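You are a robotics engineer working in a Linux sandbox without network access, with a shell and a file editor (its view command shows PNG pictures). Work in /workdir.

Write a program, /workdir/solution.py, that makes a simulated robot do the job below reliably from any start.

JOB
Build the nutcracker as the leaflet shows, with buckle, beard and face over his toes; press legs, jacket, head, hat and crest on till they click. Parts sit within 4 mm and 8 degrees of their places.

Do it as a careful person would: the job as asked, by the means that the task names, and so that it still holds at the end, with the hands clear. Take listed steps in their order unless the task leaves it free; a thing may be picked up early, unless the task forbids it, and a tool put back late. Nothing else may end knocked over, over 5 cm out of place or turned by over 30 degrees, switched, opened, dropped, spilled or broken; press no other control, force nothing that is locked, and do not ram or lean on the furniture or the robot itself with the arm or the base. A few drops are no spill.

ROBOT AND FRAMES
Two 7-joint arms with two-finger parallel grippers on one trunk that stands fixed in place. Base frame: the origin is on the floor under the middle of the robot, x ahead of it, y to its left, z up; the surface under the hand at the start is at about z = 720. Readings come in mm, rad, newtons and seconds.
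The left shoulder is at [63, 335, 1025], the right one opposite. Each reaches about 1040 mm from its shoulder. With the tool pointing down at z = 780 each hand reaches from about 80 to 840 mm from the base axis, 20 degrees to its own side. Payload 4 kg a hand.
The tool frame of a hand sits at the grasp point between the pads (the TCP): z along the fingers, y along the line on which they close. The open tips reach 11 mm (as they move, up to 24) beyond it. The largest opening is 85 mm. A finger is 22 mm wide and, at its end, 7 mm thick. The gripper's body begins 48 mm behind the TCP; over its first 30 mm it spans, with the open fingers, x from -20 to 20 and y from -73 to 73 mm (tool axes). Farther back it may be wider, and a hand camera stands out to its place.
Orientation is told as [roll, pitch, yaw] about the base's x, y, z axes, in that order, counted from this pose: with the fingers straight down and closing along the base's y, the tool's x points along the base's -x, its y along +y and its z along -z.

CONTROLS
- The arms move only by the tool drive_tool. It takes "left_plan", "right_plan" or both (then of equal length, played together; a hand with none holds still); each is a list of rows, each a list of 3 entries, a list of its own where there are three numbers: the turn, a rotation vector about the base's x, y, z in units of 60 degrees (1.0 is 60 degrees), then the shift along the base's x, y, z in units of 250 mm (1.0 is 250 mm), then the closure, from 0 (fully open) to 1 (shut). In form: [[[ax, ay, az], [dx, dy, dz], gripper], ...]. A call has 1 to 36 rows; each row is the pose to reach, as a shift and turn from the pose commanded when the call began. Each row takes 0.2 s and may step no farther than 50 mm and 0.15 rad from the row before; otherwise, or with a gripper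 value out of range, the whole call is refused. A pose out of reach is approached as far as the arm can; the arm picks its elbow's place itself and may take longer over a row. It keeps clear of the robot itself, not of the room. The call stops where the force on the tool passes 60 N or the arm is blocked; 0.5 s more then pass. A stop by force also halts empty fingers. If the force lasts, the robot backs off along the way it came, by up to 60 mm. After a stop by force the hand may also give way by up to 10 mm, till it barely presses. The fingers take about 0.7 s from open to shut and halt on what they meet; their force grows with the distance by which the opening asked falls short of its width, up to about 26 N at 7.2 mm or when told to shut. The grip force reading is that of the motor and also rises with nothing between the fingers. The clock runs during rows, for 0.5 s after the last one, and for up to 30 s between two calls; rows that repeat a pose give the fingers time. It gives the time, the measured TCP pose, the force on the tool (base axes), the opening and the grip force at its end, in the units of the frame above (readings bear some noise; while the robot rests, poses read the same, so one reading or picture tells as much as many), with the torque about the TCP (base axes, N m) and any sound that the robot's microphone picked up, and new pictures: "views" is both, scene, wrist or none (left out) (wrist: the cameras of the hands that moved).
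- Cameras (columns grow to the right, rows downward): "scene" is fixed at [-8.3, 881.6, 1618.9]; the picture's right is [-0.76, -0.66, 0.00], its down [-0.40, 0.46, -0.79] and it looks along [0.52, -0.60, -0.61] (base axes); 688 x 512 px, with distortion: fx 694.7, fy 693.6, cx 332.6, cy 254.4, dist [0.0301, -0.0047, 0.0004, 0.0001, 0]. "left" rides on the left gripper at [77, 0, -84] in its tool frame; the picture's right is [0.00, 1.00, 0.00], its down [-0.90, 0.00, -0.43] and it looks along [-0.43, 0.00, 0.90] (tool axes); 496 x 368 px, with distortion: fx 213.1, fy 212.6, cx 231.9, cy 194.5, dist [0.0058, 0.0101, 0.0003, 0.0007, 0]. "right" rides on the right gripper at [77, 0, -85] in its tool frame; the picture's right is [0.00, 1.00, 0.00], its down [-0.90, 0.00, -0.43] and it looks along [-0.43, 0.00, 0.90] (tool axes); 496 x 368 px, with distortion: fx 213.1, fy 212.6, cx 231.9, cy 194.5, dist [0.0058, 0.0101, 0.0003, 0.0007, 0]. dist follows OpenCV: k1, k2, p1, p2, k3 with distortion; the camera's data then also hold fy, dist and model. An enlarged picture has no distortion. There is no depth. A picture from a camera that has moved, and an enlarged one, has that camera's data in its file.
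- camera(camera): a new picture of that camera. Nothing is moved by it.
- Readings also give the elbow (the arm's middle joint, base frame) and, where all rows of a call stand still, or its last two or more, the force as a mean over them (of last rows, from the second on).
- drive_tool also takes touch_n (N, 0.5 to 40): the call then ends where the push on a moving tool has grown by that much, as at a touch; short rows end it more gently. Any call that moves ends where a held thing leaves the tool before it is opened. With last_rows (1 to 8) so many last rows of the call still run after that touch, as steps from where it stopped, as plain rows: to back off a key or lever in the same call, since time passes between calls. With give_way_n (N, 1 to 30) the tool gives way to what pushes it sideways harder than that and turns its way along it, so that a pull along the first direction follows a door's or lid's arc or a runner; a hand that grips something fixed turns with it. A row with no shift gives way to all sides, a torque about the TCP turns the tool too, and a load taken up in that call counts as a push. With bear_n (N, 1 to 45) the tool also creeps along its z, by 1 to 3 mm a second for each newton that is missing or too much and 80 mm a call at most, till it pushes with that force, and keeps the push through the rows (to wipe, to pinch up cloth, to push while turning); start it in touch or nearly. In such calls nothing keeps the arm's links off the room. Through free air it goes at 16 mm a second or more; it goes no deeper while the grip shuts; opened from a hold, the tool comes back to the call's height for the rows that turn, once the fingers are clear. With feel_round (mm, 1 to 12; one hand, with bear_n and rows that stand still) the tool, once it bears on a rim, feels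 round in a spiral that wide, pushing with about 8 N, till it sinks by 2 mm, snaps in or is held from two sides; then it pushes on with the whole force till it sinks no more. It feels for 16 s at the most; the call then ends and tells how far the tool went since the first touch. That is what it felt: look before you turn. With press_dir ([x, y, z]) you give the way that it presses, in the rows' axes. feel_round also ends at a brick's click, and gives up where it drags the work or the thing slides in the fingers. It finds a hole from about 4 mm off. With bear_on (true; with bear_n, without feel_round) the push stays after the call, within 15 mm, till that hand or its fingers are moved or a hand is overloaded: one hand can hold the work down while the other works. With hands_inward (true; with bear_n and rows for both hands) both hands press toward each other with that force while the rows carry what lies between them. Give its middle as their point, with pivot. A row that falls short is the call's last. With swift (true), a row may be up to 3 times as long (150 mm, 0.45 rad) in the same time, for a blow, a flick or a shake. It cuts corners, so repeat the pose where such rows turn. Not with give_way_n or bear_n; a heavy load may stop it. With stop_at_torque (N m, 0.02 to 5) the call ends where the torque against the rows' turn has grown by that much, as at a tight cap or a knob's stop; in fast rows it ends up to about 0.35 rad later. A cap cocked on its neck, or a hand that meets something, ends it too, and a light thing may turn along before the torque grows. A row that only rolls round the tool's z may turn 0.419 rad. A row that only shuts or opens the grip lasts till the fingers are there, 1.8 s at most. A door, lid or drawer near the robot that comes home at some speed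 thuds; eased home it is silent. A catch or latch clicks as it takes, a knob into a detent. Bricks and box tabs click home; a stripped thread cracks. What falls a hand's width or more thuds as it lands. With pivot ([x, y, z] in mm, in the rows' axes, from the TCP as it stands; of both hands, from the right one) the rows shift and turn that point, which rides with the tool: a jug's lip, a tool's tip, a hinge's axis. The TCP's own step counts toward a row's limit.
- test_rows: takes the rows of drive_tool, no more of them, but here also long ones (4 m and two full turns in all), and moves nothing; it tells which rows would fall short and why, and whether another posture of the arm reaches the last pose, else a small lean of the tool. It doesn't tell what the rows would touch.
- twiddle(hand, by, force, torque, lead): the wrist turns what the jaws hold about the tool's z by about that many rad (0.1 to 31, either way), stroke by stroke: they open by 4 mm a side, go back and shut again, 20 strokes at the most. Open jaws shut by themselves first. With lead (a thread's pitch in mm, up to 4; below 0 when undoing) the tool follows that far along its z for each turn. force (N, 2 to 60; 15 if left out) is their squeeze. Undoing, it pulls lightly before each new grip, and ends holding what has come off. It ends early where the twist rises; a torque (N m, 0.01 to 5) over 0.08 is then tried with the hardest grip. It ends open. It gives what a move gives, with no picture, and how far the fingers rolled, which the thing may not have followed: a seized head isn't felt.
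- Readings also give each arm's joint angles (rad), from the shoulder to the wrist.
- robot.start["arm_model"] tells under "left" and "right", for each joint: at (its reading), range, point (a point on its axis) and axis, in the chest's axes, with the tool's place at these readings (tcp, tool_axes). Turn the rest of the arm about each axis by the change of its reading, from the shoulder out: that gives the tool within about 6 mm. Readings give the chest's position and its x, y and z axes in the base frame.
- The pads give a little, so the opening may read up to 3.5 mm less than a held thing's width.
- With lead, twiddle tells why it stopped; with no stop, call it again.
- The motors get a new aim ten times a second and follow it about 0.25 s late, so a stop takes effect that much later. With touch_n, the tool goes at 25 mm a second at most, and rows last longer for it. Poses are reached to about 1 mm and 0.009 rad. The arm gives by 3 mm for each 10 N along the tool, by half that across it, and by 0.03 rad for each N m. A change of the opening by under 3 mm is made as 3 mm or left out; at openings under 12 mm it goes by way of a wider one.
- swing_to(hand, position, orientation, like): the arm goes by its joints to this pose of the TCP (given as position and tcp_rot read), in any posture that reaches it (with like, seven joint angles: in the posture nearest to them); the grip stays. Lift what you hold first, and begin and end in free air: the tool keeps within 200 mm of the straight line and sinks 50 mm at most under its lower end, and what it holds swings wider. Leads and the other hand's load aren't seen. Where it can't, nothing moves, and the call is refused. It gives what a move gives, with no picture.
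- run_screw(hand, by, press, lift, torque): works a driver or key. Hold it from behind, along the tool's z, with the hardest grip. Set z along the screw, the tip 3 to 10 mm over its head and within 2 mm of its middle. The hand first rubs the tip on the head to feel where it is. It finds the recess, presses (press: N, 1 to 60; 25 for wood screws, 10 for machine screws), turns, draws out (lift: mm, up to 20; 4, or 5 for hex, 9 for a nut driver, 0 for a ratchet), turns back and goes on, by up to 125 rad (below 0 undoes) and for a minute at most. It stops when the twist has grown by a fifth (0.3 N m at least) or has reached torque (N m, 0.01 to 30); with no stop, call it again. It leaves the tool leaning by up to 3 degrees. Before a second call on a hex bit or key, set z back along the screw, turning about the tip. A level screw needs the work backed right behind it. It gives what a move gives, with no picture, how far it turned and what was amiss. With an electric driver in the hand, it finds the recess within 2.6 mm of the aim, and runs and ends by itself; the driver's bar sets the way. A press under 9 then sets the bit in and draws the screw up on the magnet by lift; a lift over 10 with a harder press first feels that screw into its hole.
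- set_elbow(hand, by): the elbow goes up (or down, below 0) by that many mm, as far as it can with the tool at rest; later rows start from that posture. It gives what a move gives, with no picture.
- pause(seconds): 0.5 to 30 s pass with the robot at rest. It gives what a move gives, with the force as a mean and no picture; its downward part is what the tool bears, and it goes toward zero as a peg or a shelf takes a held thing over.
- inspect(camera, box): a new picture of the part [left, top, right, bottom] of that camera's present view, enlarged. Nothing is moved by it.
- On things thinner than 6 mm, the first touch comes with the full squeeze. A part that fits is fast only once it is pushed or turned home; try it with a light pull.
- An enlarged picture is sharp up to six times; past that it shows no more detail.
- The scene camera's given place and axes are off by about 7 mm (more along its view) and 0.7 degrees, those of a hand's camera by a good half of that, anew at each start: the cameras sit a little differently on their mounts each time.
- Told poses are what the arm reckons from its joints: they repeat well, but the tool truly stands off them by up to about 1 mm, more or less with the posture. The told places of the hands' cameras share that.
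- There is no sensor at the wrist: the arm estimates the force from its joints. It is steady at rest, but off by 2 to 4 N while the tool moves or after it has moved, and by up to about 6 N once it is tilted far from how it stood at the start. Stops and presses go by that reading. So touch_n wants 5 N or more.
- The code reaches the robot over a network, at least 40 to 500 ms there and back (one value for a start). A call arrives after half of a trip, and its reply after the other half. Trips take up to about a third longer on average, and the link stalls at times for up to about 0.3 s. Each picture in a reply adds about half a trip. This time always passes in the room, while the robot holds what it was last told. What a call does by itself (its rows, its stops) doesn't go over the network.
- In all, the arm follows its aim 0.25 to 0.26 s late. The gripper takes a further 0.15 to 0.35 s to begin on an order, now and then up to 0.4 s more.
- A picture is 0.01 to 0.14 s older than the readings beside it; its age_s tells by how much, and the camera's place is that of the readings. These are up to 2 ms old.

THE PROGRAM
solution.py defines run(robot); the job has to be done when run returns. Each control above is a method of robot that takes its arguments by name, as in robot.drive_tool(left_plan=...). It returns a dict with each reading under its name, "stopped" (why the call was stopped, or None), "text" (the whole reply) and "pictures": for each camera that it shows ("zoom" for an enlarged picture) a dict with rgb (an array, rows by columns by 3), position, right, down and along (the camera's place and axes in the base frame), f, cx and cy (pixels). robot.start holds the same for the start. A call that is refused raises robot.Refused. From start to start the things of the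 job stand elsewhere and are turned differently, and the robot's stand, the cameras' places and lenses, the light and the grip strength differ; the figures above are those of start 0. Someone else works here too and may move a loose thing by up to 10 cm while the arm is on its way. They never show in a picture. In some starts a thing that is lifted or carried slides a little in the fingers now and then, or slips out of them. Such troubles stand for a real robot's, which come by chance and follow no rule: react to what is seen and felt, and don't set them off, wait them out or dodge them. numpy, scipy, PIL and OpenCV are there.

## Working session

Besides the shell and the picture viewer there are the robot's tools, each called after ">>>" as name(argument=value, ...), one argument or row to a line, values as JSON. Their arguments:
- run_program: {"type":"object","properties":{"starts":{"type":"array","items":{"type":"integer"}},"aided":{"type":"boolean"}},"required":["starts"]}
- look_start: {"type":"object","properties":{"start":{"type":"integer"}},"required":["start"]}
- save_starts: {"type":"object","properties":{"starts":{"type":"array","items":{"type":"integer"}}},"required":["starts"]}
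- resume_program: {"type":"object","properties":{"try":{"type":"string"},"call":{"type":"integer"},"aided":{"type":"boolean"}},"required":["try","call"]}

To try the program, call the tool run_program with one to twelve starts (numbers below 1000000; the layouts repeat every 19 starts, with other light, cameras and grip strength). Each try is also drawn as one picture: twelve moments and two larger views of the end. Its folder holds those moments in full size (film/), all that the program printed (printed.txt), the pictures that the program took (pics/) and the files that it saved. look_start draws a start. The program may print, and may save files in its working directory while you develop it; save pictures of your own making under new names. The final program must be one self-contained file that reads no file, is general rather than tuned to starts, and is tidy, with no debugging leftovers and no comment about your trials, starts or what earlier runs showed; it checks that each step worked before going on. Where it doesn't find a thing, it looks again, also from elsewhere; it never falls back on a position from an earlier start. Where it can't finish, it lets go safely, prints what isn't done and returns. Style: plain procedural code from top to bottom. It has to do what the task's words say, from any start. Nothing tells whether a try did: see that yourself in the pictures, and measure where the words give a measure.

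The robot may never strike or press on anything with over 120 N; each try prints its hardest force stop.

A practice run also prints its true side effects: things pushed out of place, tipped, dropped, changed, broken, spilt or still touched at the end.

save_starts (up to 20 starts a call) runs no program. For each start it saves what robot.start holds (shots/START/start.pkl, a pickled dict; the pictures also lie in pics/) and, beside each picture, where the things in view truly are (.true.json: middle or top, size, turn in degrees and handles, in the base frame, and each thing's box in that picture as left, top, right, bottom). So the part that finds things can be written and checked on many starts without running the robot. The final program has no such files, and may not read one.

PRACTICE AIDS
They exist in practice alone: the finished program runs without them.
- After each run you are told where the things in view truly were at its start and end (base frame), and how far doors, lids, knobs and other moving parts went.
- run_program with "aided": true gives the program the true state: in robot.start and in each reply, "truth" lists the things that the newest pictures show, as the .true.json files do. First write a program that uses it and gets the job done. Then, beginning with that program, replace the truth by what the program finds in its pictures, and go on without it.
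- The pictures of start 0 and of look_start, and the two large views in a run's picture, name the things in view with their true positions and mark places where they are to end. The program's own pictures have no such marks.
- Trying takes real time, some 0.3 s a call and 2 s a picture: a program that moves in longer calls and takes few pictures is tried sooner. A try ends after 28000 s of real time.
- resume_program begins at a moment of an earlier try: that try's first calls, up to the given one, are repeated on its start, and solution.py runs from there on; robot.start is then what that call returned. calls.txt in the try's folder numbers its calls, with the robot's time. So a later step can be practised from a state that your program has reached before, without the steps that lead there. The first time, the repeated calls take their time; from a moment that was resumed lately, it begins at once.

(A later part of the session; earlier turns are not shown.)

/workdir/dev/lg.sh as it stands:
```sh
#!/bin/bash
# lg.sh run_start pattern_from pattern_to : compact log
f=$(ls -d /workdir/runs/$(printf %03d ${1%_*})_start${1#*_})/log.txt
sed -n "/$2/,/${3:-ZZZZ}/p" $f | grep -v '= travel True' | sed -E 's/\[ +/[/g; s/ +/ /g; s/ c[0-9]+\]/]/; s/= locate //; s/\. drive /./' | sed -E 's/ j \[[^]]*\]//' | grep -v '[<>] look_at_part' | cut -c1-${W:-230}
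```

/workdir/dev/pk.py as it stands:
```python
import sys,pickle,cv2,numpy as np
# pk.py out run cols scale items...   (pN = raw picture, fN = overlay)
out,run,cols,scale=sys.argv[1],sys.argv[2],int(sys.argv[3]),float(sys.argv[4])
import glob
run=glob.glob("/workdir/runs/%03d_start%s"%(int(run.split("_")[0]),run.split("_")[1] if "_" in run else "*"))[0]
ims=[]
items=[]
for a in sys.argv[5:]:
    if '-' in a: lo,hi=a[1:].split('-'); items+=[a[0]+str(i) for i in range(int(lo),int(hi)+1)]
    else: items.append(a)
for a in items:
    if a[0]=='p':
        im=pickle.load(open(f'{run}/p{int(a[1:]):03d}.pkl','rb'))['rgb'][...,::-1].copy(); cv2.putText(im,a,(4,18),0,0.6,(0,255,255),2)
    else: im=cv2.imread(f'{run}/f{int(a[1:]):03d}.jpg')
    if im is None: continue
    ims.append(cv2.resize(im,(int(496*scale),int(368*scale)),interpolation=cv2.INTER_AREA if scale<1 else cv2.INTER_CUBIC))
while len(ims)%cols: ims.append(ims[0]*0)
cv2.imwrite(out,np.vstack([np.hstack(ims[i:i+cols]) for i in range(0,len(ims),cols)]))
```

>>> run_program(
  starts=[412,413,414,415,416,417,418,419,420,421,422,423],
  aided=true,
)

```text
start 412: the program ran to its end; ended at 625 s after 417 calls; force stops 0; side effects: none; picture: runs/052_start412/film.png
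truly, at the start (base frame, mm): nutcracker plinth middle [654.0, 76.0, 738.0], turned 41.0 degrees; coat skirt middle [723.0, -174.0, 746.0], turned -2.0 degrees; buckled belt middle [699.0, 403.0, 746.0], turned -81.0 degrees; sleeved arm middle [781.0, 338.0, 795.0], turned -81.0 degrees; sleeved arm middle [771.0, 401.0, 795.0], turned 99.0 degrees; parade staff middle [642.0, 389.0, 810.0], turned -81.0 degrees; booted leg middle [627.0, 286.0, 780.0], turned -81.0 degrees; booted leg middle [686.0, 295.0, 780.0], turned -81.0 degrees; braided jacket middle [629.0, -111.0, 747.0], turned -122.0 degrees; painted head middle [601.0, -353.0, 746.0], turned 139.0 degrees; tall hat middle [630.0, -204.0, 744.0], turned -115.0 degrees; hat crest middle [768.0, -290.0, 729.0], turned 163.0 degrees; nutcracker parts board middle [702.0, 358.0, 775.0], turned -81.0 degrees; nutcracker leaflet middle [869.0, -38.0, 853.0], turned -89.0 degrees
truly, at the end (base frame, mm): nutcracker plinth middle [655.0, 75.0, 738.0], turned 40.0 degrees; coat skirt middle [655.0, 75.0, 838.0], turned 39.0 degrees; buckled belt middle [655.0, 74.0, 846.0], turned 39.0 degrees; sleeved arm middle [630.0, 55.0, 874.0], turned -141.0 degrees; sleeved arm middle [679.0, 95.0, 874.0], turned 39.0 degrees; parade staff middle [637.0, 24.0, 812.0], turned -49.0 degrees; booted leg middle [666.0, 85.0, 784.0], turned -170.0 degrees; booted leg middle [644.0, 66.0, 784.0], turned -128.0 degrees; braided jacket middle [652.0, 79.0, 890.0], turned 39.0 degrees; painted head middle [657.0, 72.0, 944.0], turned 37.0 degrees; tall hat middle [655.0, 75.0, 984.0], turned -121.0 degrees; hat crest middle [655.0, 75.0, 1014.0], turned -79.0 degrees
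The nutcracker is built.

start 413: the program ran to its end; ended at 735 s after 390 calls; force stops 0; side effects: none; picture: runs/052_start413/film.png
truly, at the start (base frame, mm): nutcracker plinth middle [646.0, 34.0, 738.0], turned -140.0 degrees; coat skirt middle [672.0, -127.0, 746.0], turned -20.0 degrees; buckled belt middle [713.0, 414.0, 746.0], turned -96.0 degrees; sleeved arm middle [776.0, 330.0, 795.0], turned -96.0 degrees; sleeved arm middle [782.0, 393.0, 795.0], turned 84.0 degrees; parade staff middle [654.0, 415.0, 810.0], turned -96.0 degrees; booted leg middle [613.0, 319.0, 780.0], turned -96.0 degrees; booted leg middle [673.0, 312.0, 780.0], turned -96.0 degrees; braided jacket middle [585.0, -245.0, 747.0], turned 96.0 degrees; painted head middle [643.0, -409.0, 746.0], turned 2.0 degrees; tall hat middle [897.0, -294.0, 744.0], turned -66.0 degrees; hat crest middle [737.0, -258.0, 729.0], turned 9.0 degrees; nutcracker leaflet middle [858.0, 22.0, 853.0], turned -94.0 degrees
truly, at the end (base frame, mm): nutcracker plinth middle [647.0, 34.0, 738.0], turned -140.0 degrees; coat skirt middle [647.0, 34.0, 838.0], turned -140.0 degrees; buckled belt middle [646.0, 35.0, 846.0], turned -140.0 degrees; sleeved arm middle [623.0, 14.0, 874.0], turned -139.0 degrees; sleeved arm middle [671.0, 55.0, 874.0], turned 41.0 degrees; parade staff middle [666.0, 86.0, 813.0], turned -94.0 degrees; booted leg middle [636.0, 25.0, 784.0], turned -125.0 degrees; booted leg middle [658.0, 43.0, 784.0], turned -20.0 degrees; braided jacket middle [650.0, 31.0, 890.0], turned -139.0 degrees; painted head middle [645.0, 37.0, 944.0], turned -140.0 degrees; tall hat middle [647.0, 34.0, 984.0], turned 33.0 degrees; hat crest middle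 [647.0, 34.0, 1013.0], turned -81.0 degrees
The nutcracker is built.

start 414: the program ran to its end; ended at 698 s after 411 calls; force stops 0; side effects: none; picture: runs/052_start414/film.png
truly, at the start (base frame, mm): nutcracker plinth middle [627.0, 18.0, 738.0], turned -117.0 degrees; coat skirt middle [765.0, -437.0, 746.0], turned 30.0 degrees; buckled belt middle [786.0, 368.0, 746.0], turned -106.0 degrees; sleeved arm middle [833.0, 275.0, 795.0], turned -106.0 degrees; sleeved arm middle [851.0, 336.0, 795.0], turned 74.0 degrees; parade staff middle [728.0, 380.0, 810.0], turned -106.0 degrees; booted leg middle [672.0, 292.0, 780.0], turned -106.0 degrees; booted leg middle [729.0, 275.0, 780.0], turned -106.0 degrees; braided jacket middle [586.0, -237.0, 747.0], turned 119.0 degrees; painted head middle [683.0, -338.0, 746.0], turned -18.0 degrees; tall hat middle [634.0, -120.0, 744.0], turned -62.0 degrees; hat crest middle [704.0, -118.0, 729.0], turned -76.0 degrees; nutcracker parts board middle [770.0, 326.0, 775.0], turned -106.0 degrees
truly, at the end (base frame, mm): nutcracker plinth middle [627.0, 17.0, 738.0], turned -118.0 degrees; coat skirt middle [627.0, 17.0, 838.0], turned 63.0 degrees; buckled belt middle [626.0, 18.0, 846.0], turned -118.0 degrees; sleeved arm middle [612.0, -11.0, 874.0], turned -118.0 degrees; sleeved arm middle [642.0, 45.0, 874.0], turned 62.0 degrees; parade staff middle [624.0, 72.0, 812.0], turned -100.0 degrees; booted leg middle [621.0, 5.0, 784.0], turned 167.0 degrees; booted leg middle [634.0, 30.0, 784.0], turned 32.0 degrees; braided jacket middle [631.0, 15.0, 890.0], turned -118.0 degrees; painted head middle [624.0, 19.0, 944.0], turned -117.0 degrees; tall hat middle [627.0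, 17.0, 984.0], turned -163.0 degrees; hat crest middle [627.0, 17.0, 1014.0], turned -81.0 degrees
The nutcracker is built.

start 415: the program ran to its end; ended at 632 s after 417 calls; force stops 0; side effects: none; picture: runs/052_start415/film.png
truly, at the start (base frame, mm): nutcracker plinth middle [636.0, 218.0, 738.0], turned -15.0 degrees; coat skirt middle [687.0, 82.0, 746.0], turned -117.0 degrees; buckled belt middle [715.0, 482.0, 746.0], turned -105.0 degrees; sleeved arm middle [764.0, 390.0, 795.0], turned -105.0 degrees; sleeved arm middle [780.0, 451.0, 795.0], turned 75.0 degrees; parade staff middle [657.0, 492.0, 810.0], turned -105.0 degrees; booted leg middle [602.0, 403.0, 780.0], turned -105.0 degrees; booted leg middle [661.0, 387.0, 780.0], turned -105.0 degrees; braided jacket middle [614.0, -361.0, 747.0], turned 96.0 degrees; painted head middle [637.0, -97.0, 746.0], turned -9.0 degrees; tall hat middle [845.0, -217.0, 744.0], turned 76.0 degrees; hat crest middle [694.0, 7.0, 729.0], turned 164.0 degrees; nutcracker parts board middle [700.0, 439.0, 775.0], turned -105.0 degrees
truly, at the end (base frame, mm): nutcracker plinth middle [636.0, 218.0, 738.0], turned -15.0 degrees; coat skirt middle [637.0, 218.0, 838.0], turned 165.0 degrees; buckled belt middle [637.0, 216.0, 846.0], turned 165.0 degrees; sleeved arm middle [606.0, 225.0, 874.0], turned 166.0 degrees; sleeved arm middle [667.0, 210.0, 874.0], turned -14.0 degrees; parade staff middle [584.0, 203.0, 812.0], turned 12.0 degrees; booted leg middle [650.0, 214.0, 784.0], turned -90.0 degrees; booted leg middle [622.0, 222.0, 784.0], turned -136.0 degrees; braided jacket middle [638.0, 222.0, 890.0], turned -14.0 degrees; painted head middle [636.0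, 214.0, 944.0], turned -13.0 degrees; tall hat middle [637.0, 218.0, 984.0], turned 49.0 degrees; hat crest middle [637.0, 218.0, 1013.0], turned -137.0 degrees; nutcracker parts board middle [700.0, 439.0, 775.0], turned -105.0 degrees
The belt slipped out of the left hand.
The nutcracker is built.

start 416: the program ran to its end; ended at 718 s after 442 calls; force stops 0; side effects: none; picture: runs/052_start416/film.png
truly, at the start (base frame, mm): nutcracker plinth middle [632.0, 140.0, 738.0], turned -110.0 degrees; coat skirt middle [612.0, -113.0, 746.0], turned 102.0 degrees; buckled belt middle [671.0, 446.0, 746.0], turned -96.0 degrees; sleeved arm middle [734.0, 362.0, 795.0], turned -96.0 degrees; sleeved arm middle [740.0, 425.0, 795.0], turned 84.0 degrees; parade staff middle [612.0, 447.0, 810.0], turned -96.0 degrees; booted leg middle [571.0, 350.0, 780.0], turned -96.0 degrees; booted leg middle [631.0, 344.0, 780.0], turned -96.0 degrees; braided jacket middle [602.0, -208.0, 758.0], turned -107.0 degrees; painted head middle [725.0, -239.0, 746.0], turned 126.0 degrees; tall hat middle [841.0, -242.0, 744.0], turned -165.0 degrees; hat crest middle [799.0, -387.0, 729.0], turned -129.0 degrees; nutcracker parts board middle [662.0, 401.0, 775.0], turned -96.0 degrees; nutcracker leaflet middle [846.0, 39.0, 853.0], turned -96.0 degrees
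truly, at the end (base frame, mm): nutcracker plinth middle [632.0, 140.0, 738.0], turned -110.0 degrees; coat skirt middle [632.0, 140.0, 838.0], turned 71.0 degrees; buckled belt middle [631.0, 140.0, 846.0], turned -109.0 degrees; sleeved arm middle [622.0, 110.0, 874.0], turned -109.0 degrees; sleeved arm middle [642.0, 170.0, 874.0], turned 71.0 degrees; parade staff middle [622.0, 194.0, 812.0], turned -77.0 degrees; booted leg middle [627.0, 126.0, 784.0], turned -171.0 degrees; booted leg middle [637.0, 154.0, 784.0], turned 56.0 degrees; braided jacket middle [636.0, 138.0, 890.0], turned -109.0 degrees; painted head middle [629.0, 141.0, 944.0], turned -108.0 degrees; tall hat middle [632.0, 140.0, 984.0], turned 145.0 degrees; hat crest middle [632.0, 140.0, 1013.0], turned -84.0 degrees; nutcracker parts board middle [662.0, 401.0, 775.0], turned -96.0 degrees
The skirt slipped out of the left hand.
The nutcracker is built.

start 417: the program ran to its end; ended at 764 s after 451 calls; force stops 0; side effects: none; picture: runs/052_start417/film.png
truly, at the start (base frame, mm): nutcracker plinth middle [652.0, 159.0, 738.0], turned 163.0 degrees; coat skirt middle [620.0, -35.0, 746.0], turned -86.0 degrees; buckled belt middle [761.0, 472.0, 746.0], turned -87.0 degrees; sleeved arm middle [836.0, 399.0, 795.0], turned -87.0 degrees; sleeved arm middle [833.0, 462.0, 795.0], turned 93.0 degrees; parade staff middle [703.0, 463.0, 810.0], turned -87.0 degrees; booted leg middle [678.0, 362.0, 780.0], turned -87.0 degrees; booted leg middle [738.0, 365.0, 780.0], turned -87.0 degrees; braided jacket middle [606.0, -224.0, 747.0], turned 25.0 degrees; painted head middle [692.0, -378.0, 746.0], turned -19.0 degrees; tall hat middle [781.0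, -247.0, 744.0], turned -37.0 degrees; hat crest middle [643.0, -142.0, 729.0], turned 25.0 degrees; nutcracker parts board middle [760.0, 426.0, 775.0], turned -87.0 degrees
truly, at the end (base frame, mm): nutcracker plinth middle [652.0, 159.0, 738.0], turned 163.0 degrees; coat skirt middle [652.0, 158.0, 838.0], turned -15.0 degrees; buckled belt middle [653.0, 160.0, 846.0], turned 165.0 degrees; sleeved arm middle [622.0, 167.0, 874.0], turned 165.0 degrees; sleeved arm middle [683.0, 150.0, 874.0], turned -15.0 degrees; parade staff middle [705.0, 172.0, 812.0], turned -137.0 degrees; booted leg middle [638.0, 163.0, 784.0], turned 178.0 degrees; booted leg middle [666.0, 155.0, 784.0], turned -31.0 degrees; braided jacket middle [651.0, 154.0, 890.0], turned 165.0 degrees; painted head middle [653.0, 162.0, 944.0], turned 164.0 degrees; tall hat middle [652.0, 158.0, 984.0], turned 82.0 degrees; hat crest middle [652.0, 159.0, 1014.0], turned -92.0 degrees
,

       [[0. , 0. , 0. , ..., 0. , 0. , 1. ],
        [0. , 0. , 0. , ..., 0. , 0. , 1. ],
        [0. , 0. , 0. , ..., 0. , 0. , 1. ],
        ...,
        [0. , 0. , 0. , ..., 0. , 0.1, 1. ],
        [0. , 0. , 0. , ..., 0. , 0.1, 1. ],
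        [0. , 0. , 0. , ..., 0. , 0.1, 1. ]]], shape=(368, 496, 8), dtype=float32), blockers=[], gain=array([1. , 1. , 0.9])), mount=array([[ -0. ,  -0.9,  -0.4,  77. ],
       [  1. ,  -0. ,   0. ,   0.4],
       [ -0. ,  -0.4,   0.9, -84.1],
       [  0. ,   0. ,   0. ,   1. ]]), width=21.9, shifts=0, idle_force=np.float64(-0.8))
The nutcracker is built.

start 418: the program ran to its end; ended at 776 s after 445 calls; force stops 0; side effects: none; picture: runs/052_start418/film.png
truly, at the start (base frame, mm): nutcracker plinth middle [642.0, 133.0, 738.0], turned 151.0 degrees; coat skirt middle [625.0, -17.0, 746.0], turned 1.0 degrees; buckled belt middle [693.0, 403.0, 746.0], turned -97.0 degrees; sleeved arm middle [754.0, 318.0, 795.0], turned -97.0 degrees; sleeved arm middle [762.0, 381.0, 795.0], turned 83.0 degrees; parade staff middle [634.0, 405.0, 810.0], turned -97.0 degrees; booted leg middle [592.0, 309.0, 780.0], turned -97.0 degrees; booted leg middle [652.0, 302.0, 780.0], turned -97.0 degrees; braided jacket middle [641.0, -351.0, 747.0], turned 136.0 degrees; painted head middle [761.0, -334.0, 746.0], turned -55.0 degrees; tall hat middle [676.0, -111.0, 744.0], turned 117.0 degrees; hat crest middle [584.0, -220.0, 729.0], turned -123.0 degrees; nutcracker parts board middle [684.0, 359.0, 775.0], turned -97.0 degrees; nutcracker leaflet middle [860.0, -41.0, 853.0], turned -91.0 degrees
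truly, at the end (base frame, mm): nutcracker plinth middle [642.0, 133.0, 738.0], turned 151.0 degrees; coat skirt middle [642.0, 132.0, 838.0], turned 151.0 degrees; buckled belt middle [642.0, 133.0, 846.0], turned 151.0 degrees; sleeved arm middle [614.0, 148.0, 874.0], turned 151.0 degrees; sleeved arm middle [670.0, 117.0, 874.0], turned -29.0 degrees; parade staff middle [697.0, 134.0, 812.0], turned -119.0 degrees; booted leg middle [629.0, 140.0, 784.0], turned 166.0 degrees; booted leg middle [655.0, 126.0, 784.0], turned -29.0 degrees; braided jacket middle [640.0, 128.0, 890.0], turned 151.0 degrees; painted head middle [644.0, 135.0, 944.0], turned 149.0 degrees; tall hat middle [642.0, 132.0, 984.0], turned 24.0 degrees; hat crest middle [642.0, 132.0, 1013.0], turned -71.0 degrees; nutcracker parts board middle [684.0, 358.0, 775.0], turned -97.0 degrees
., 0. , 0.9, 0.9],
        [0. , 0. , 0. , ..., 0. , 0.9, 0.9],
        [0. , 0. , 0. , ..., 0. , 0.9, 1. ],
        ...,
        [0. , 0. , 0. , ..., 0. , 0. , 1. ],
        [0. , 0. , 0. , ..., 0. , 0. , 1. ],
        [0. , 0. , 0. , ..., 0. , 0. , 1. ]]], shape=(368, 496, 8), dtype=float32), blockers=[], gain=array([1. , 1. , 0.9])), mount=array([[ -0. ,  -0.9,  -0.4,  78.1],
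       [  1. ,  -0. ,  -0. ,   0.4],
       [  0. ,  -0.4,   0.9, -83.6],
       [  0. ,   0. ,   0. ,   1. ]]), width=22.1, shifts=0, idle_force=np.float64(-1.3))
All parts are on, but these seem out of place: arm 2.

start 419: the program ran to its end; ended at 736 s after 463 calls; force stops 0; side effects: none; picture: runs/052_start419/film.png
truly, at the start (base frame, mm): nutcracker plinth middle [658.0, 146.0, 738.0], turned -90.0 degrees; coat skirt middle [694.0, -16.0, 746.0], turned 64.0 degrees; buckled belt middle [664.0, 490.0, 746.0], turned -83.0 degrees; sleeved arm middle [744.0, 423.0, 795.0], turned -83.0 degrees; sleeved arm middle [736.0, 486.0, 795.0], turned 97.0 degrees; parade staff middle [606.0, 478.0, 810.0], turned -83.0 degrees; booted leg middle [588.0, 375.0, 780.0], turned -83.0 degrees; booted leg middle [648.0, 383.0, 780.0], turned -83.0 degrees; braided jacket middle [875.0, -240.0, 747.0], turned -23.0 degrees; painted head middle [595.0, -302.0, 746.0], turned 147.0 degrees; tall hat middle [594.0, -20.0, 744.0], turned 95.0 degrees; hat crest middle [759.0, -179.0, 729.0], turned -132.0 degrees; nutcracker parts board middle [665.0, 445.0, 775.0], turned -83.0 degrees
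truly, at the end (base frame, mm): nutcracker plinth middle [658.0, 146.0, 738.0], turned -90.0 degrees; coat skirt middle [658.0, 146.0, 838.0], turned 90.0 degrees; buckled belt middle [656.0, 146.0, 846.0], turned -90.0 degrees; sleeved arm middle [657.0, 114.0, 874.0], turned -90.0 degrees; sleeved arm middle [657.0, 177.0, 874.0], turned 90.0 degrees; parade staff middle [628.0, 196.0, 813.0], turned -45.0 degrees; booted leg middle [658.0, 132.0, 784.0], turned -151.0 degrees; booted leg middle [658.0, 161.0, 784.0], turned 75.0 degrees; braided jacket middle [662.0, 146.0, 890.0], turned -90.0 degrees; painted head middle [654.0, 146.0, 944.0], turned -90.0 degrees; tall hat middle [658.0, 146.0, 984.0], turned 111.0 degrees; hat crest middle [658.0, 146.0, 1014.0], turned 118.0 degrees; nutcracker parts board middle [665.0, 445.0, 775.0], turned -83.0 degrees
The crest slipped out of the right hand.
The nutcracker is built.

start 420: the program ran to its end; ended at 1139 s after 582 calls; force stops 0; side effects: none; picture: runs/052_start420/film.png
truly, at the start (base frame, mm): nutcracker plinth middle [649.0, -31.0, 738.0], turned 141.0 degrees; coat skirt middle [670.0, -231.0, 746.0], turned 24.0 degrees; buckled belt middle [681.0, 320.0, 746.0], turned -70.0 degrees; sleeved arm middle [774.0, 272.0, 795.0], turned -70.0 degrees; sleeved arm middle [752.0, 331.0, 795.0], turned 110.0 degrees; parade staff middle [628.0, 295.0, 810.0], turned -70.0 degrees; booted leg middle [634.0, 191.0, 780.0], turned -70.0 degrees; booted leg middle [690.0, 211.0, 780.0], turned -70.0 degrees; braided jacket middle [791.0, -387.0, 747.0], turned 75.0 degrees; painted head middle [603.0, -345.0, 746.0], turned -59.0 degrees; tall hat middle [687.0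, -443.0, 744.0], turned 168.0 degrees; hat crest middle [605.0, -466.0, 729.0], turned -8.0 degrees; nutcracker leaflet middle [850.0, -78.0, 853.0], turned -91.0 degrees
truly, at the end (base frame, mm): nutcracker plinth middle [649.0, -31.0, 738.0], turned 141.0 degrees; coat skirt middle [650.0, -31.0, 838.0], turned -39.0 degrees; buckled belt middle [650.0, -31.0, 846.0], turned 141.0 degrees; sleeved arm middle [625.0, -11.0, 874.0], turned 140.0 degrees; parade staff middle [670.0, -176.0, 727.0], turned 44.0 degrees; booted leg middle [638.0, -22.0, 784.0], turned -116.0 degrees; booted leg middle [660.0, -40.0, 784.0], turned -71.0 degrees; braided jacket middle [646.0, -35.0, 890.0], turned 140.0 degrees; painted head middle [652.0, -29.0, 944.0], turned 141.0 degrees; tall hat middle [650.0, -31.0, 984.0], turned 128.0 degrees; hat crest middle [650.0, -31.0, 1013.0], turned -103.0 degrees
Stopped: the staff would not go on. Not done: staff.

start 421: the program ran to its end; ended at 604 s after 377 calls; force stops 0; side effects: none; picture: runs/052_start421/film.png
truly, at the start (base frame, mm): nutcracker plinth middle [640.0, 36.0, 738.0], turned 61.0 degrees; coat skirt middle [643.0, -105.0, 746.0], turned 15.0 degrees; buckled belt middle [733.0, 363.0, 746.0], turned -96.0 degrees; sleeved arm middle [796.0, 279.0, 795.0], turned -96.0 degrees; sleeved arm middle [803.0, 342.0, 795.0], turned 84.0 degrees; parade staff middle [674.0, 364.0, 810.0], turned -96.0 degrees; booted leg middle [634.0, 268.0, 780.0], turned -96.0 degrees; booted leg middle [693.0, 261.0, 780.0], turned -96.0 degrees; braided jacket middle [577.0, -205.0, 758.0], turned -90.0 degrees; painted head middle [669.0, -366.0, 746.0], turned -129.0 degrees;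 tall hat middle [778.0, -337.0, 744.0], turned -108.0 degrees; hat crest middle [608.0, -292.0, 729.0], turned -170.0 degrees; nutcracker leaflet middle [833.0, -38.0, 853.0], turned -91.0 degrees; nutcracker parts board middle [725.0, 318.0, 775.0], turned -96.0 degrees
truly, at the end (base frame, mm): nutcracker plinth middle [640.0, 36.0, 738.0], turned 61.0 degrees; coat skirt middle [640.0, 36.0, 838.0], turned 60.0 degrees; buckled belt middle [642.0, 35.0, 846.0], turned 59.0 degrees; sleeved arm middle [656.0, 63.0, 874.0], turned 60.0 degrees; sleeved arm middle [624.0, 9.0, 874.0], turned -120.0 degrees; parade staff middle [643.0, -17.0, 813.0], turned -59.0 degrees; booted leg middle [647.0, 48.0, 784.0], turned 166.0 degrees; booted leg middle [633.0, 23.0, 784.0], turned 75.0 degrees; braided jacket middle [636.0, 38.0, 890.0], turned 60.0 degrees; painted head middle [643.0, 34.0, 944.0], turned 60.0 degrees; tall hat middle [640.0, 36.0, 984.0], turned -94.0 degrees; hat crest middle [640.0, 36.0, 1014.0], turned -85.0 degrees
The nutcracker is built.

start 422: the program ran to its end; ended at 823 s after 438 calls; force stops 0; side effects: none; picture: runs/052_start422/film.png
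truly, at the start (base frame, mm): nutcracker plinth middle [679.0, 127.0, 738.0], turned 82.0 degrees; coat skirt middle [682.0, -10.0, 746.0], turned -165.0 degrees; buckled belt middle [682.0, 457.0, 746.0], turned -85.0 degrees; sleeved arm middle [761.0, 388.0, 795.0], turned -85.0 degrees; sleeved arm middle [755.0, 451.0, 795.0], turned 95.0 degrees; parade staff middle [624.0, 447.0, 810.0], turned -85.0 degrees; booted leg middle [604.0, 344.0, 780.0], turned -85.0 degrees; booted leg middle [664.0, 350.0, 780.0], turned -85.0 degrees; braided jacket middle [592.0, -128.0, 747.0], turned -118.0 degrees; painted head middle [818.0, -272.0, 746.0], turned 3.0 degrees; tall hat middle [689.0, -169.0, 744.0], turned 83.0 degrees; hat crest middle [879.0, -201.0, 729.0], turned -175.0 degrees; nutcracker parts board middle [683.0, 412.0, 775.0], turned -85.0 degrees
truly, at the end (base frame, mm): nutcracker plinth middle [679.0, 127.0, 738.0], turned 81.0 degrees; coat skirt middle [679.0, 127.0, 838.0], turned -100.0 degrees; buckled belt middle [680.0, 127.0, 846.0], turned 80.0 degrees; sleeved arm middle [685.0, 158.0, 874.0], turned 78.0 degrees; sleeved arm middle [672.0, 96.0, 874.0], turned -102.0 degrees; parade staff middle [700.0, 79.0, 813.0], turned 48.0 degrees; booted leg middle [682.0, 142.0, 784.0], turned 171.0 degrees; booted leg middle [677.0, 113.0, 784.0], turned -85.0 degrees; braided jacket middle [674.0, 128.0, 890.0], turned 78.0 degrees; painted head middle [683.0, 126.0, 944.0], turned 78.0 degrees; tall hat middle [679.0, 127.0, 984.0], turned 162.0 degrees; hat crest middle [679.0, 127.0, 1013.0], turned -89.0 degrees; nutcracker parts board middle [683.0, 412.0, 775.0], turned -85.0 degrees
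The nutcracker is built.

start 423: the program ran to its end; ended at 668 s after 383 calls; force stops 0; side effects: none; picture: runs/052_start423/film.png
truly, at the start (base frame, mm): nutcracker plinth middle [653.0, 155.0, 738.0], turned 93.0 degrees; coat skirt middle [707.0, -48.0, 746.0], turned -92.0 degrees; buckled belt middle [664.0, 387.0, 746.0], turned -90.0 degrees; sleeved arm middle [735.0, 311.0, 795.0], turned -90.0 degrees; sleeved arm middle [735.0, 374.0, 795.0], turned 90.0 degrees; parade staff middle [605.0, 383.0, 810.0], turned -90.0 degrees; booted leg middle [575.0, 283.0, 780.0], turned -90.0 degrees; booted leg middle [635.0, 282.0, 780.0], turned -90.0 degrees; braided jacket middle [621.0, -408.0, 747.0], turned -157.0 degrees; painted head middle [624.0, -92.0, 746.0], turned -108.0 degrees; tall hat middle [798.0, -313.0, 744.0], turned 137.0 degrees; hat crest middle [675.0, -292.0, 729.0], turned 64.0 degrees; nutcracker parts board middle [660.0, 342.0, 775.0], turned -90.0 degrees
truly, at the end (base frame, mm): nutcracker plinth middle [653.0, 155.0, 738.0], turned 93.0 degrees; coat skirt middle [654.0, 155.0, 838.0], turned -86.0 degrees; buckled belt middle [654.0, 155.0, 846.0], turned 94.0 degrees; sleeved arm middle [651.0, 186.0, 874.0], turned 94.0 degrees; sleeved arm middle [656.0, 123.0, 874.0], turned -86.0 degrees; parade staff middle [684.0, 109.0, 812.0], turned -86.0 degrees; booted leg middle [653.0, 169.0, 784.0], turned -178.0 degrees; booted leg middle [654.0, 140.0, 784.0], turned -87.0 degrees; braided jacket middle [649.0, 154.0, 890.0], turned 94.0 degrees; painted head middle [657.0, 155.0, 944.0], turned 94.0 degrees; tall hat middle [654.0, 155.0, 984.0], turned -176.0 degrees; nutcracker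 parts board middle [661.0, 342.0, 775.0], turned -90.0 degrees
The nutcracker is built.
```

```bash
cd /workdir; W=160 dev/lg.sh 52_415 'fit_part belt' 'fit_part jacket' | grep -v -E '\] ?\.[lr] [0-9]+ \[' | head -60
```

```text
[135 t176] > fit_part belt
[135 t176] = plan belt left w51.9 lean0 tilt 0 at [715.9 481.1 764.4] goal 0 end [636.3 217.5 839.6][0. 0. -15.]
[135 t176] > take belt
[139 t189] f44 p47 belt q0.95 e0.95 c0.95 n3 [716.1 480.6 741. ][0.3 -0.1 -104.5] ERR [-0. -1.1 0.5] yaw 1 tilt 0/0
[139 t189] f45 p47 belt q0.95 e0.95 c0.95 n39 [716.1 480.6 741. ][0.3 -0.1 -104.5] ERR [-0. -1.1 0.5] yaw 0 tilt 0/0
[140 t189] .l 16 {'touch_n': 10} [715.9 481. 765.1] F [0.2 -0.2 1.8] gap 66.0 
[141 t193] f46 p48 belt q0.93 e0.94 c0.92 n3 [715.5 481.1 741.3][0.3 -0.1 -104.8] ERR [-0.6 -0.6 0.8] yaw 0 tilt 0/0
[144 t197] f47 p49 belt q0.92 e0.96 c0.82 n1 [715.7 481. 768.9][0.4 -0.2 -104.6] ERR [-0.4 -0.7 0.4] yaw 0 tilt 0/0
[144 t197] = look_at_load True hold [-0.4 -0.2 -23.8][0. -0. -60.2]
[144 t197] = plan belt left w52.9 lean0 tilt 0 at [636.5 217.9 863.4] goal 0 end [636.3 217.5 839.6][0. 0. -15.]
[144 t197] > put_on left belt False
[146 t200] = travel False left
[146 t200] = plan belt left w52.9 lean0 tilt 0 at [636.5 217.9 863.4] goal 0 end [636.3 217.5 839.6][0. 0. -15.]
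[146 t200] > put_on left belt False
[149 t209] > holds_steady left
[149 t209] = look_at_load False hold [-0.4 -0.2 -23.8][0. -0. -60.2]
[149 t209] < holds_steady False
[149 t209] > lose left
The belt slipped out of the left hand.
[150 t211] > look_on_figure left belt
[153 t212] f48 p50 belt q0.41 e0.31 c0.63 n37 [619.3 234.5 864. ][-0.6 3. 121.5] ERR [-74. -123.8 123.5] yaw 146 tilt 3/180
[153 t212] f49 p50 belt q0.45 e0.33 c0.72 n100 [638.9 263.8 838.1][-18.6 3.3 111.4] ERR [-55.8 -95.2 97.7] yaw 135 tilt 19/180
[153 t212] < look_on_figure False
[155 t219] . pause l 0 {'seconds': 2} [602.3 189.6 957.8] F [0.4 0.1 2.5] gap 84.9 
[155 t222] > search_for belt
[158 t224] > find belt
[159 t224] f50 p52 belt+ q0.87 e0.84 c0.92 n37 [693.2 357.2 741.1][-0. 0.1 155.6] ERR [-0.4 -0.8 0.6] yaw 180 tilt 0/180
[159 t224] < find True
[159 t224] = plan belt left w52.0 lean0 tilt 0 at [693.1 357.2 765.2] goal 0 end [636.3 217.5 839.6][0. 0. -15.]
[159 t224] > take belt
[162 t232] f51 p53 belt q0.90 e0.87 c0.96 n3 [693.9 357.4 741.4][0. 0.1 155.7] ERR [0.3 -0.6 0.9] yaw 180 tilt 0/180
[162 t232] f52 p53 belt q0.90 e0.87 c0.96 n39 [693.9 357.4 741.4][0. 0.1 155.7] ERR [0.3 -0.6 0.9] yaw 180 tilt 0/180
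[163 t232] .l 16 {'touch_n': 10} [694.2 357.4 765.2] F [0.7 -1.9 0.6] gap 66.0 
[164 t236] f53 p54 belt q0.86 e0.80 c0.96 n3 [693.9 357.8 741.5][0. 0.1 155.8] ERR [0.3 -0.2 1. ] yaw 180 tilt 0/180
[167 t240] f54 p55 belt q0.91 e0.86 c0.98 n1 [694.4 357.7 769.7][0. 0.1 155.9] ERR [0.9 -0.3 1.2] yaw 180 tilt 0/180
[167 t240] = look_at_load True hold [-0.4 0.3 -23.8][-0.2 -0. -89.9]
[167 t240] = plan belt left w52.4 lean0 tilt 0 at [636.7 217.7 863.4] goal 0 end [636.3 217.5 839.6][0. 0. -15.]
[167 t240] > put_on left belt False
[170 t248] > holds_steady left
[171 t248] f55 p56 belt q0.90 e0.90 c0.90 n1 [654.2 284.7 887.6][0.2 -0.1 -14.7] ERR [-1.1 -1.4 0.1] yaw -180 tilt 0/180
[171 t248] = look_at_load True hold [-1.2 0.2 -24.2][-0.2 -0.1 -89.8]
[171 t248] < holds_steady True
[172 t248] f56 p57 plinth+ q0.88 e0.89 c0.87 n5 [636.5 217.5 719.8][-0.1 -0.1 -15. ] ERR [0.5 -0.4 0.3] yaw 0 tilt 0/0
[172 t248] = measure_figure [636.4 217.8 839.8][0.2 -0. -14.9]
[174 t250] > holds_steady left
[175 t250] f57 p58 belt q0.92 e0.92 c0.92 n1 [636.1 217.3 869.7][0.1 -0.2 -15.4] ERR [-1.2 -1.7 0.2] yaw 180 tilt 0/180
[175 t250] = look_at_load True hold [-1.2 0.5 -24.1][-0.1 -0.1 -89.8]
[175 t250] < holds_steady True
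[177 t252] .l 13 {'touch_n': 7.5} [637.6 218.6 886.7] F [0.1 -1.1 3.2] gap 52.4 ["stopped in row 5 (left hand): the force on the tool changed by as much as was 
[178 t253] .l 14 {'bear_n': 9} [637.6 219. 866.9] F [0.5 -1.8 1.8] gap 52.4 
[180 t260] < put_on on
[180 t260] > make_sure left belt
[181 t260] f58 p59 belt q0.91 e0.90 c0.95 n1 [636.4 215.8 841.9][0.4 -0.3 -15.1] ERR [-1. -1.3 1.4] yaw 180 tilt 1/180
[181 t260] = look_at_place [636.4 215.8 841.9][0.4 -0.3 -15.1] high 2.1 right True
[181 t260] < make_sure True
[181 t260] > fit_part jacket
```

```bash
cd /workdir && W=150 dev/lg.sh 52_420 'fit_part staff' | grep -v -E '\] ?\.[lr] [0-9]+ \[' | grep -v ' figure q' | head -70
```

```text
[333 t486] > fit_part staff
[333 t486] = plan staff right w8.8 lean0 tilt 50 at [618.8 276.9 802.9] goal 22 end [702.6 -42.2 727.2][0. 0. 107.5]
[333 t486] > take staff
[336 t519] f110 p95 board q0.86 e0.91 c0.80 n3 [692.9 276. 720. ][0. 0.1 -70.3] ERR [-0.1 -0.1 -0.3] yaw -0 tilt 0/0
[337 t519] f111 p96 staff q0.83 e0.75 c0.98 n3 [622.9 285. 724.1][0.1 1.4 64.7] ERR [-3.1 -8.2 -0.4] yaw -0 tilt 1/0
[338 t519] .r 17 {'touch_n': 10} [619.5 278. 803.3] F [0.9 0.1 0.9] gap 23.3 
[339 t524] f112 p97 staff q0.87 e0.83 c0.94 n3 [633.3 306.1 725. ][-0.9 0.9 56.3] ERR [6. 13. 0.5] yaw 0 tilt 1/0
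[341 t527] = look_at_load True hold [-48.6 -0. -65.6]zyz[-0. 49.9 -0.1]
[341 t527] = plan staff right w8.9 lean0 tilt 50 at [708.3 -60.1 806.6] goal 22 end [702.6 -42.2 727.2][0. 0. 107.5]
[341 t527] > put_on right staff False
[343 t537] > holds_steady right
[343 t537] = look_at_load True hold [-48.6 -0. -65.6]zyz[-0. 49.9 -0.1]
[343 t537] < holds_steady True
[344 t537] f113 p98 plinth+ q0.86 e0.82 c0.94 n5 [649.1 -30.4 720.3][0.1 -0. 140.1] ERR [0.1 0.6 0.8] yaw -1 tilt 0/0
[344 t537] = measure_figure [702.9 -38.9 726.6][0. -0.1 110.2]
[344 t537] = travel False right
[344 t537] = plan staff right w8.9 lean0 tilt 50 at [709.5 -56.8 806.2] goal 22 end [703.1 -39.1 726.8][0. 0. 110.1]
[344 t537] > put_on right staff False
[344 t537] = travel False right
[344 t537] = plan staff right w8.9 lean0 tilt 50 at [709.5 -56.8 806.2] goal 22 end [703.1 -39.1 726.8][0. 0. 110.1]
[344 t537] > put_on right staff False
[344 t537] = travel False right
[344 t537] = plan None
[344 t537] = plan staff right w8.9 lean0 tilt 50 at [709.5 -56.8 806.2] goal 22 end [703.1 -39.1 726.8][0. 0. 110.1]
[344 t537] > put_on right staff False
[344 t537] = travel False right
[344 t537] = plan staff right w8.9 lean0 tilt 50 at [709.5 -56.8 806.2] goal 22 end [703.1 -39.1 726.8][0. 0. 110.1]
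[344 t537] > put_on right staff False
[344 t537] = travel False right
[344 t537] = plan staff right w8.9 lean0 tilt 50 at [709.5 -56.8 806.2] goal 22 end [703.1 -39.1 726.8][0. 0. 110.1]
[344 t537] > put_on right staff False
[344 t537] = travel False right
[344 t537] = plan None
[344 t537] > put_aside right
[347 t558] .r 18 {'touch_n': 7.5} [640.1 -354.6 745.5] F [-0.7 0.7 1.6] gap 8.9 
[350 t569] < put_aside True
[351 t569] . pause l 0 {'seconds': 2} [429.7 600. 999.9] F [0.6 -0.6 0.3] gap 35.9 
[352 t572] f114 p99 staff q0.74 e0.62 c0.97 n3 [585. -411.1 723.8]zyz[43.4 87.7 -38.6] ERR [0.1 0.6 0.2] yaw 0 tilt 88/88
[352 t572] f115 p99 staff q0.62 e0.46 c0.97 n75 [587. -411.7 726.8]zyz[44.5 89.9 45.8] ERR [1. 1.3 0. ] yaw 0 tilt 90/88
[352 t572] f116 p99 staff q1.00 e1.00 c0.98 n100 [588. -406.9 734.6]zyz[45.9 77.2 -3.7] ERR [-0.9 6. 26.5] yaw 0 tilt 77/88
[352 t572] = plan staff left w8.8 lean0 tilt 44 at [647.2 -326.1 771.2] goal 20 end [703.1 -39.1 726.8][0. 0. 80.1]
[352 t572] > take staff
[352 t572] > park right
[357 t602] f117 p100 staff q0.61 e0.52 c0.78 n3 [589.5 -400.3 731.8]zyz[53.5 76.1 160.9] ERR [-8. 19.4 25.3] yaw 0 tilt 76/88
[357 t602] f118 p100 staff q0.91 e0.88 c0.98 n75 [585.5 -412.6 723.4]zyz[44.6 87.7 7.8] ERR [-0.6 0.4 -0.2] yaw 0 tilt 88/88
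[357 t602] = plan staff right w8.8 lean0 tilt 2 at [656.1 -343. 747.4] goal None end [680.4 -285.4 724.9]zyz[135. 88.5 0. ]
[357 t602] > take staff
[357 t602] > park left
[362 t618] f119 p101 staff q0.92 e0.89 c0.95 n3 [585.3 -411.7 725. ]zyz[43.7 88.8 19.8] ERR [0.2 0.3 -0.2] yaw 0 tilt 89/88
[362 t618] f120 p101 staff q0.92 e0.89 c0.96 n75 [585.3 -411.7 725. ]zyz[43.7 88.8 -5.6] ERR [0.2 0.3 -0.1] yaw 0 tilt 89/88
[363 t618] .r 16 {'touch_n': 10} [657.2 -343.7 747.7] F [-0.3 1.5 -0.2] gap 22.6 
[364 t622] f121 p102 staff q0.89 e0.85 c0.96 n3 [585.7 -411. 727.2]zyz[43.5 89.9 14. ] ERR [0.7 0.8 0.3] yaw 0 tilt 90/88
[367 t626] = look_at_load True hold [-100.3 0. -20.1]zyz[0. 89.9 0.2]
[367 t626] = plan staff right w8.9 lean0 tilt 1 at [609.9 -189.9 747.3] goal None end [680.4 -260.4 724.9]zyz[135. 88.5 0. ]
[367 t626] > set_down right
[369 t642] > holds_steady right
[369 t642] = look_at_load True hold [-100.3 0. -20.1]zyz[0. 89.9 0.2]
[369 t642] < holds_steady True
[371 t643] .r 6 {'touch_n': 7.5} [610.2 -190.1 746.8] F [-0.5 0.3 2.7] gap 8.9 
[374 t649] = plan staff left w8.8 lean0 tilt 12 at [606.4 -186.4 749. ] goal 8 end [703.1 -39.1 726.8][0. 0. -99.9]
[374 t649] > take staff
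[374 t649] > park right
[379 t662] f122 p103 staff q0.86 e0.78 c0.98 n3 [679.8 -260.3 725.9]zyz[134.9 90.1 28.9] ERR [-1.6 1.3 -1.3] yaw 0 tilt 90/88
[379 t662] f123 p103 staff q0.86 e0.79 c0.98 n75 [679.9 -260.5 725.1]zyz[134.9 89.7 -3. ] ERR [-1.4 1.1 -1.4] yaw 0 tilt 90/88
[379 t662] = plan staff right w8.8 lean0 tilt 0 at [609.4 -189.8 747.8] goal None end [730.4 -235.4 724.9]zyz[135. 88.5 0. ]
[379 t662] > take staff
[379 t662] > park left
[384 t675] f124 p104 staff q0.89 e0.84 c0.98 n3 [680.5 -261.3 726.5]zyz[134.5 89.4 -23.7] ERR [-0.4 0.7 0.4] yaw -0 tilt 89/88
[384 t675] f125 p104 staff q0.89 e0.84 c0.97 n75 [680.4 -261.1 728. ]zyz[134.5 90. 1.1] ERR [-0.6 0.9 1. ] yaw -0 tilt 90/88
[385 t675] .r 15 {'touch_n': 10} [610.7 -191. 750.8] F [-0.3 1.1 0.3] gap 22.6 
```

```bash
cd /workdir && W=130 dev/lg.sh 52_420 'fit_part staff' | grep -E 'plan|travel|put_on' | tail -n +22 | head -50;  W=130 dev/lg.sh 48_401 'fit_part staff' | grep -E 'plan|travel|put_on'; python3 dev/pk.py /tmp/a.png 52_420 2 1 f113 f116 f123 p98
```

```text
[352 t572] = plan staff left w8.8 lean0 tilt 44 at [647.2 -326.1 771.2] goal 20 end [703.1 -39.1 726.8][0. 0. 80.1]
[357 t602] = plan staff right w8.8 lean0 tilt 2 at [656.1 -343. 747.4] goal None end [680.4 -285.4 724.9]zyz[135. 88.5 0. ]
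[367 t626] = plan staff right w8.9 lean0 tilt 1 at [609.9 -189.9 747.3] goal None end [680.4 -260.4 724.9]zyz[135. 88.5 0. ]
[374 t649] = plan staff left w8.8 lean0 tilt 12 at [606.4 -186.4 749. ] goal 8 end [703.1 -39.1 726.8][0. 0. -99.9]
[379 t662] = plan staff right w8.8 lean0 tilt 0 at [609.4 -189.8 747.8] goal None end [730.4 -235.4 724.9]zyz[135. 88.5 0. ]
[389 t684] = plan staff right w8.9 lean0 tilt 1 at [659.8 -164.8 749.8] goal None end [730.4 -235.4 724.9]zyz[135. 88.5 0. ]
[396 t703] = plan staff left w8.8 lean0 tilt 12 at [656.4 -161.4 749. ] goal 8 end [703.1 -39.1 726.8][0. 0. -99.9]
[401 t714] = plan staff right w8.8 lean0 tilt 0 at [659.9 -164.4 747.8] goal None end [680.4 -285.4 724.9]zyz[135. 88.5 0. ]
[410 t736] = plan staff right w8.9 lean0 tilt 2 at [610.7 -215.7 750. ] goal None end [680.4 -285.4 724.9]zyz[135. 88.5 0. ]
[417 t753] = plan staff left w8.8 lean0 tilt 12 at [606.4 -211.4 749. ] goal 8 end [703.1 -39.1 726.8][0. 0. -99.9]
[422 t765] = plan staff right w8.8 lean0 tilt 0 at [610. -215.4 747.9] goal None end [730.4 -235.4 724.9]zyz[135. 88.5 0. ]
[433 t788] = plan staff right w8.9 lean0 tilt 1 at [660.2 -165.3 749.1] goal None end [730.4 -235.4 724.9]zyz[135. 88.5 0. ]
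[440 t806] = plan staff left w8.8 lean0 tilt 12 at [656.4 -161.4 749. ] goal 8 end [703.1 -39.1 726.8][0. 0. -99.9]
[445 t818] = plan staff right w8.8 lean0 tilt 0 at [659. -164.4 747.8] goal None end [680.4 -285.4 724.9]zyz[135. 88.5 0. ]
[455 t843] = plan staff right w8.9 lean0 tilt 2 at [610.2 -215.2 749.3] goal None end [680.4 -285.4 724.9]zyz[135. 88.5 0. ]
[461 t860] = plan staff left w8.8 lean0 tilt 12 at [606.4 -211.4 749. ] goal 8 end [703.1 -39.1 726.8][0. 0. -99.9]
[466 t872] = plan staff right w8.8 lean0 tilt 0 at [609.7 -214.2 748.1] goal None end [730.4 -235.4 724.9]zyz[135. 88.5 0. ]
[477 t894] = plan staff right w8.9 lean0 tilt 2 at [660.4 -165.4 749. ] goal None end [730.4 -235.4 724.9]zyz[135. 88.5 0. ]
[484 t912] = plan staff left w8.8 lean0 tilt 12 at [656.4 -161.4 749. ] goal 8 end [703.1 -39.1 726.8][0. 0. -99.9]
[489 t924] = plan staff right w8.8 lean0 tilt 0 at [660.1 -164.5 747.8] goal None end [680.4 -285.4 724.9]zyz[135. 88.5 0. ]
[499 t947] = plan staff right w8.9 lean0 tilt 2 at [610.4 -215.4 749.9] goal None end [680.4 -285.4 724.9]zyz[135. 88.5 0. ]
[506 t963] = plan staff left w8.8 lean0 tilt 12 at [606.4 -211.4 749. ] goal 8 end [703.1 -39.1 726.8][0. 0. -99.9]
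[511 t975] = plan staff right w8.8 lean0 tilt 0 at [610.4 -214.3 747.9] goal None end [730.4 -235.4 724.9]zyz[135. 88.5 0. ]
[521 t996] = plan staff right w8.9 lean0 tilt 1 at [659.9 -164.9 749.5] goal None end [730.4 -235.4 724.9]zyz[135. 88.5 0. ]
[528 t1014] = plan staff left w8.8 lean0 tilt 12 at [656.4 -161.4 749. ] goal 8 end [703.1 -39.1 726.8][0. 0. -99.9]
[533 t1026] = plan staff right w8.8 lean0 tilt 0 at [659.2 -163.4 747.9] goal None end [680.4 -285.4 724.9]zyz[135. 88.5 0. ]
[543 t1049] = plan staff right w8.9 lean0 tilt 2 at [610.2 -215.2 749. ] goal None end [680.4 -285.4 724.9]zyz[135. 88.5 0. ]
[550 t1066] = plan staff left w8.8 lean0 tilt 12 at [606.4 -211.4 749. ] goal 8 end [703.1 -39.1 726.8][0. 0. -99.9]
[555 t1079] = plan staff right w8.8 lean0 tilt 0 at [610.2 -213.7 747.8] goal None end [730.4 -235.4 724.9]zyz[135. 88.5 0. ]
[565 t1100] = plan staff right w8.9 lean0 tilt 2 at [660.1 -165.1 749.3] goal None end [730.4 -235.4 724.9]zyz[135. 88.5 0. ]
[573 t1119] = plan staff left w8.8 lean0 tilt 12 at [656.4 -161.4 749. ] goal 8 end [703.1 -39.1 726.8][0. 0. -99.9]
[497 t870] = plan staff left w8.8 lean0 tilt 76 at [620.4 277.4 828.8] goal 8 end [704.1 -31.4 727.9][0. 0. -92.6]
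[507 t906] = plan staff left w8.7 lean0 tilt 76 at [705.1 -11.2 832.3] goal 8 end [704.1 -31.4 727.9][0. 0. -92.6]
[507 t906] > put_on left staff
[523 t938] < put_on on
```

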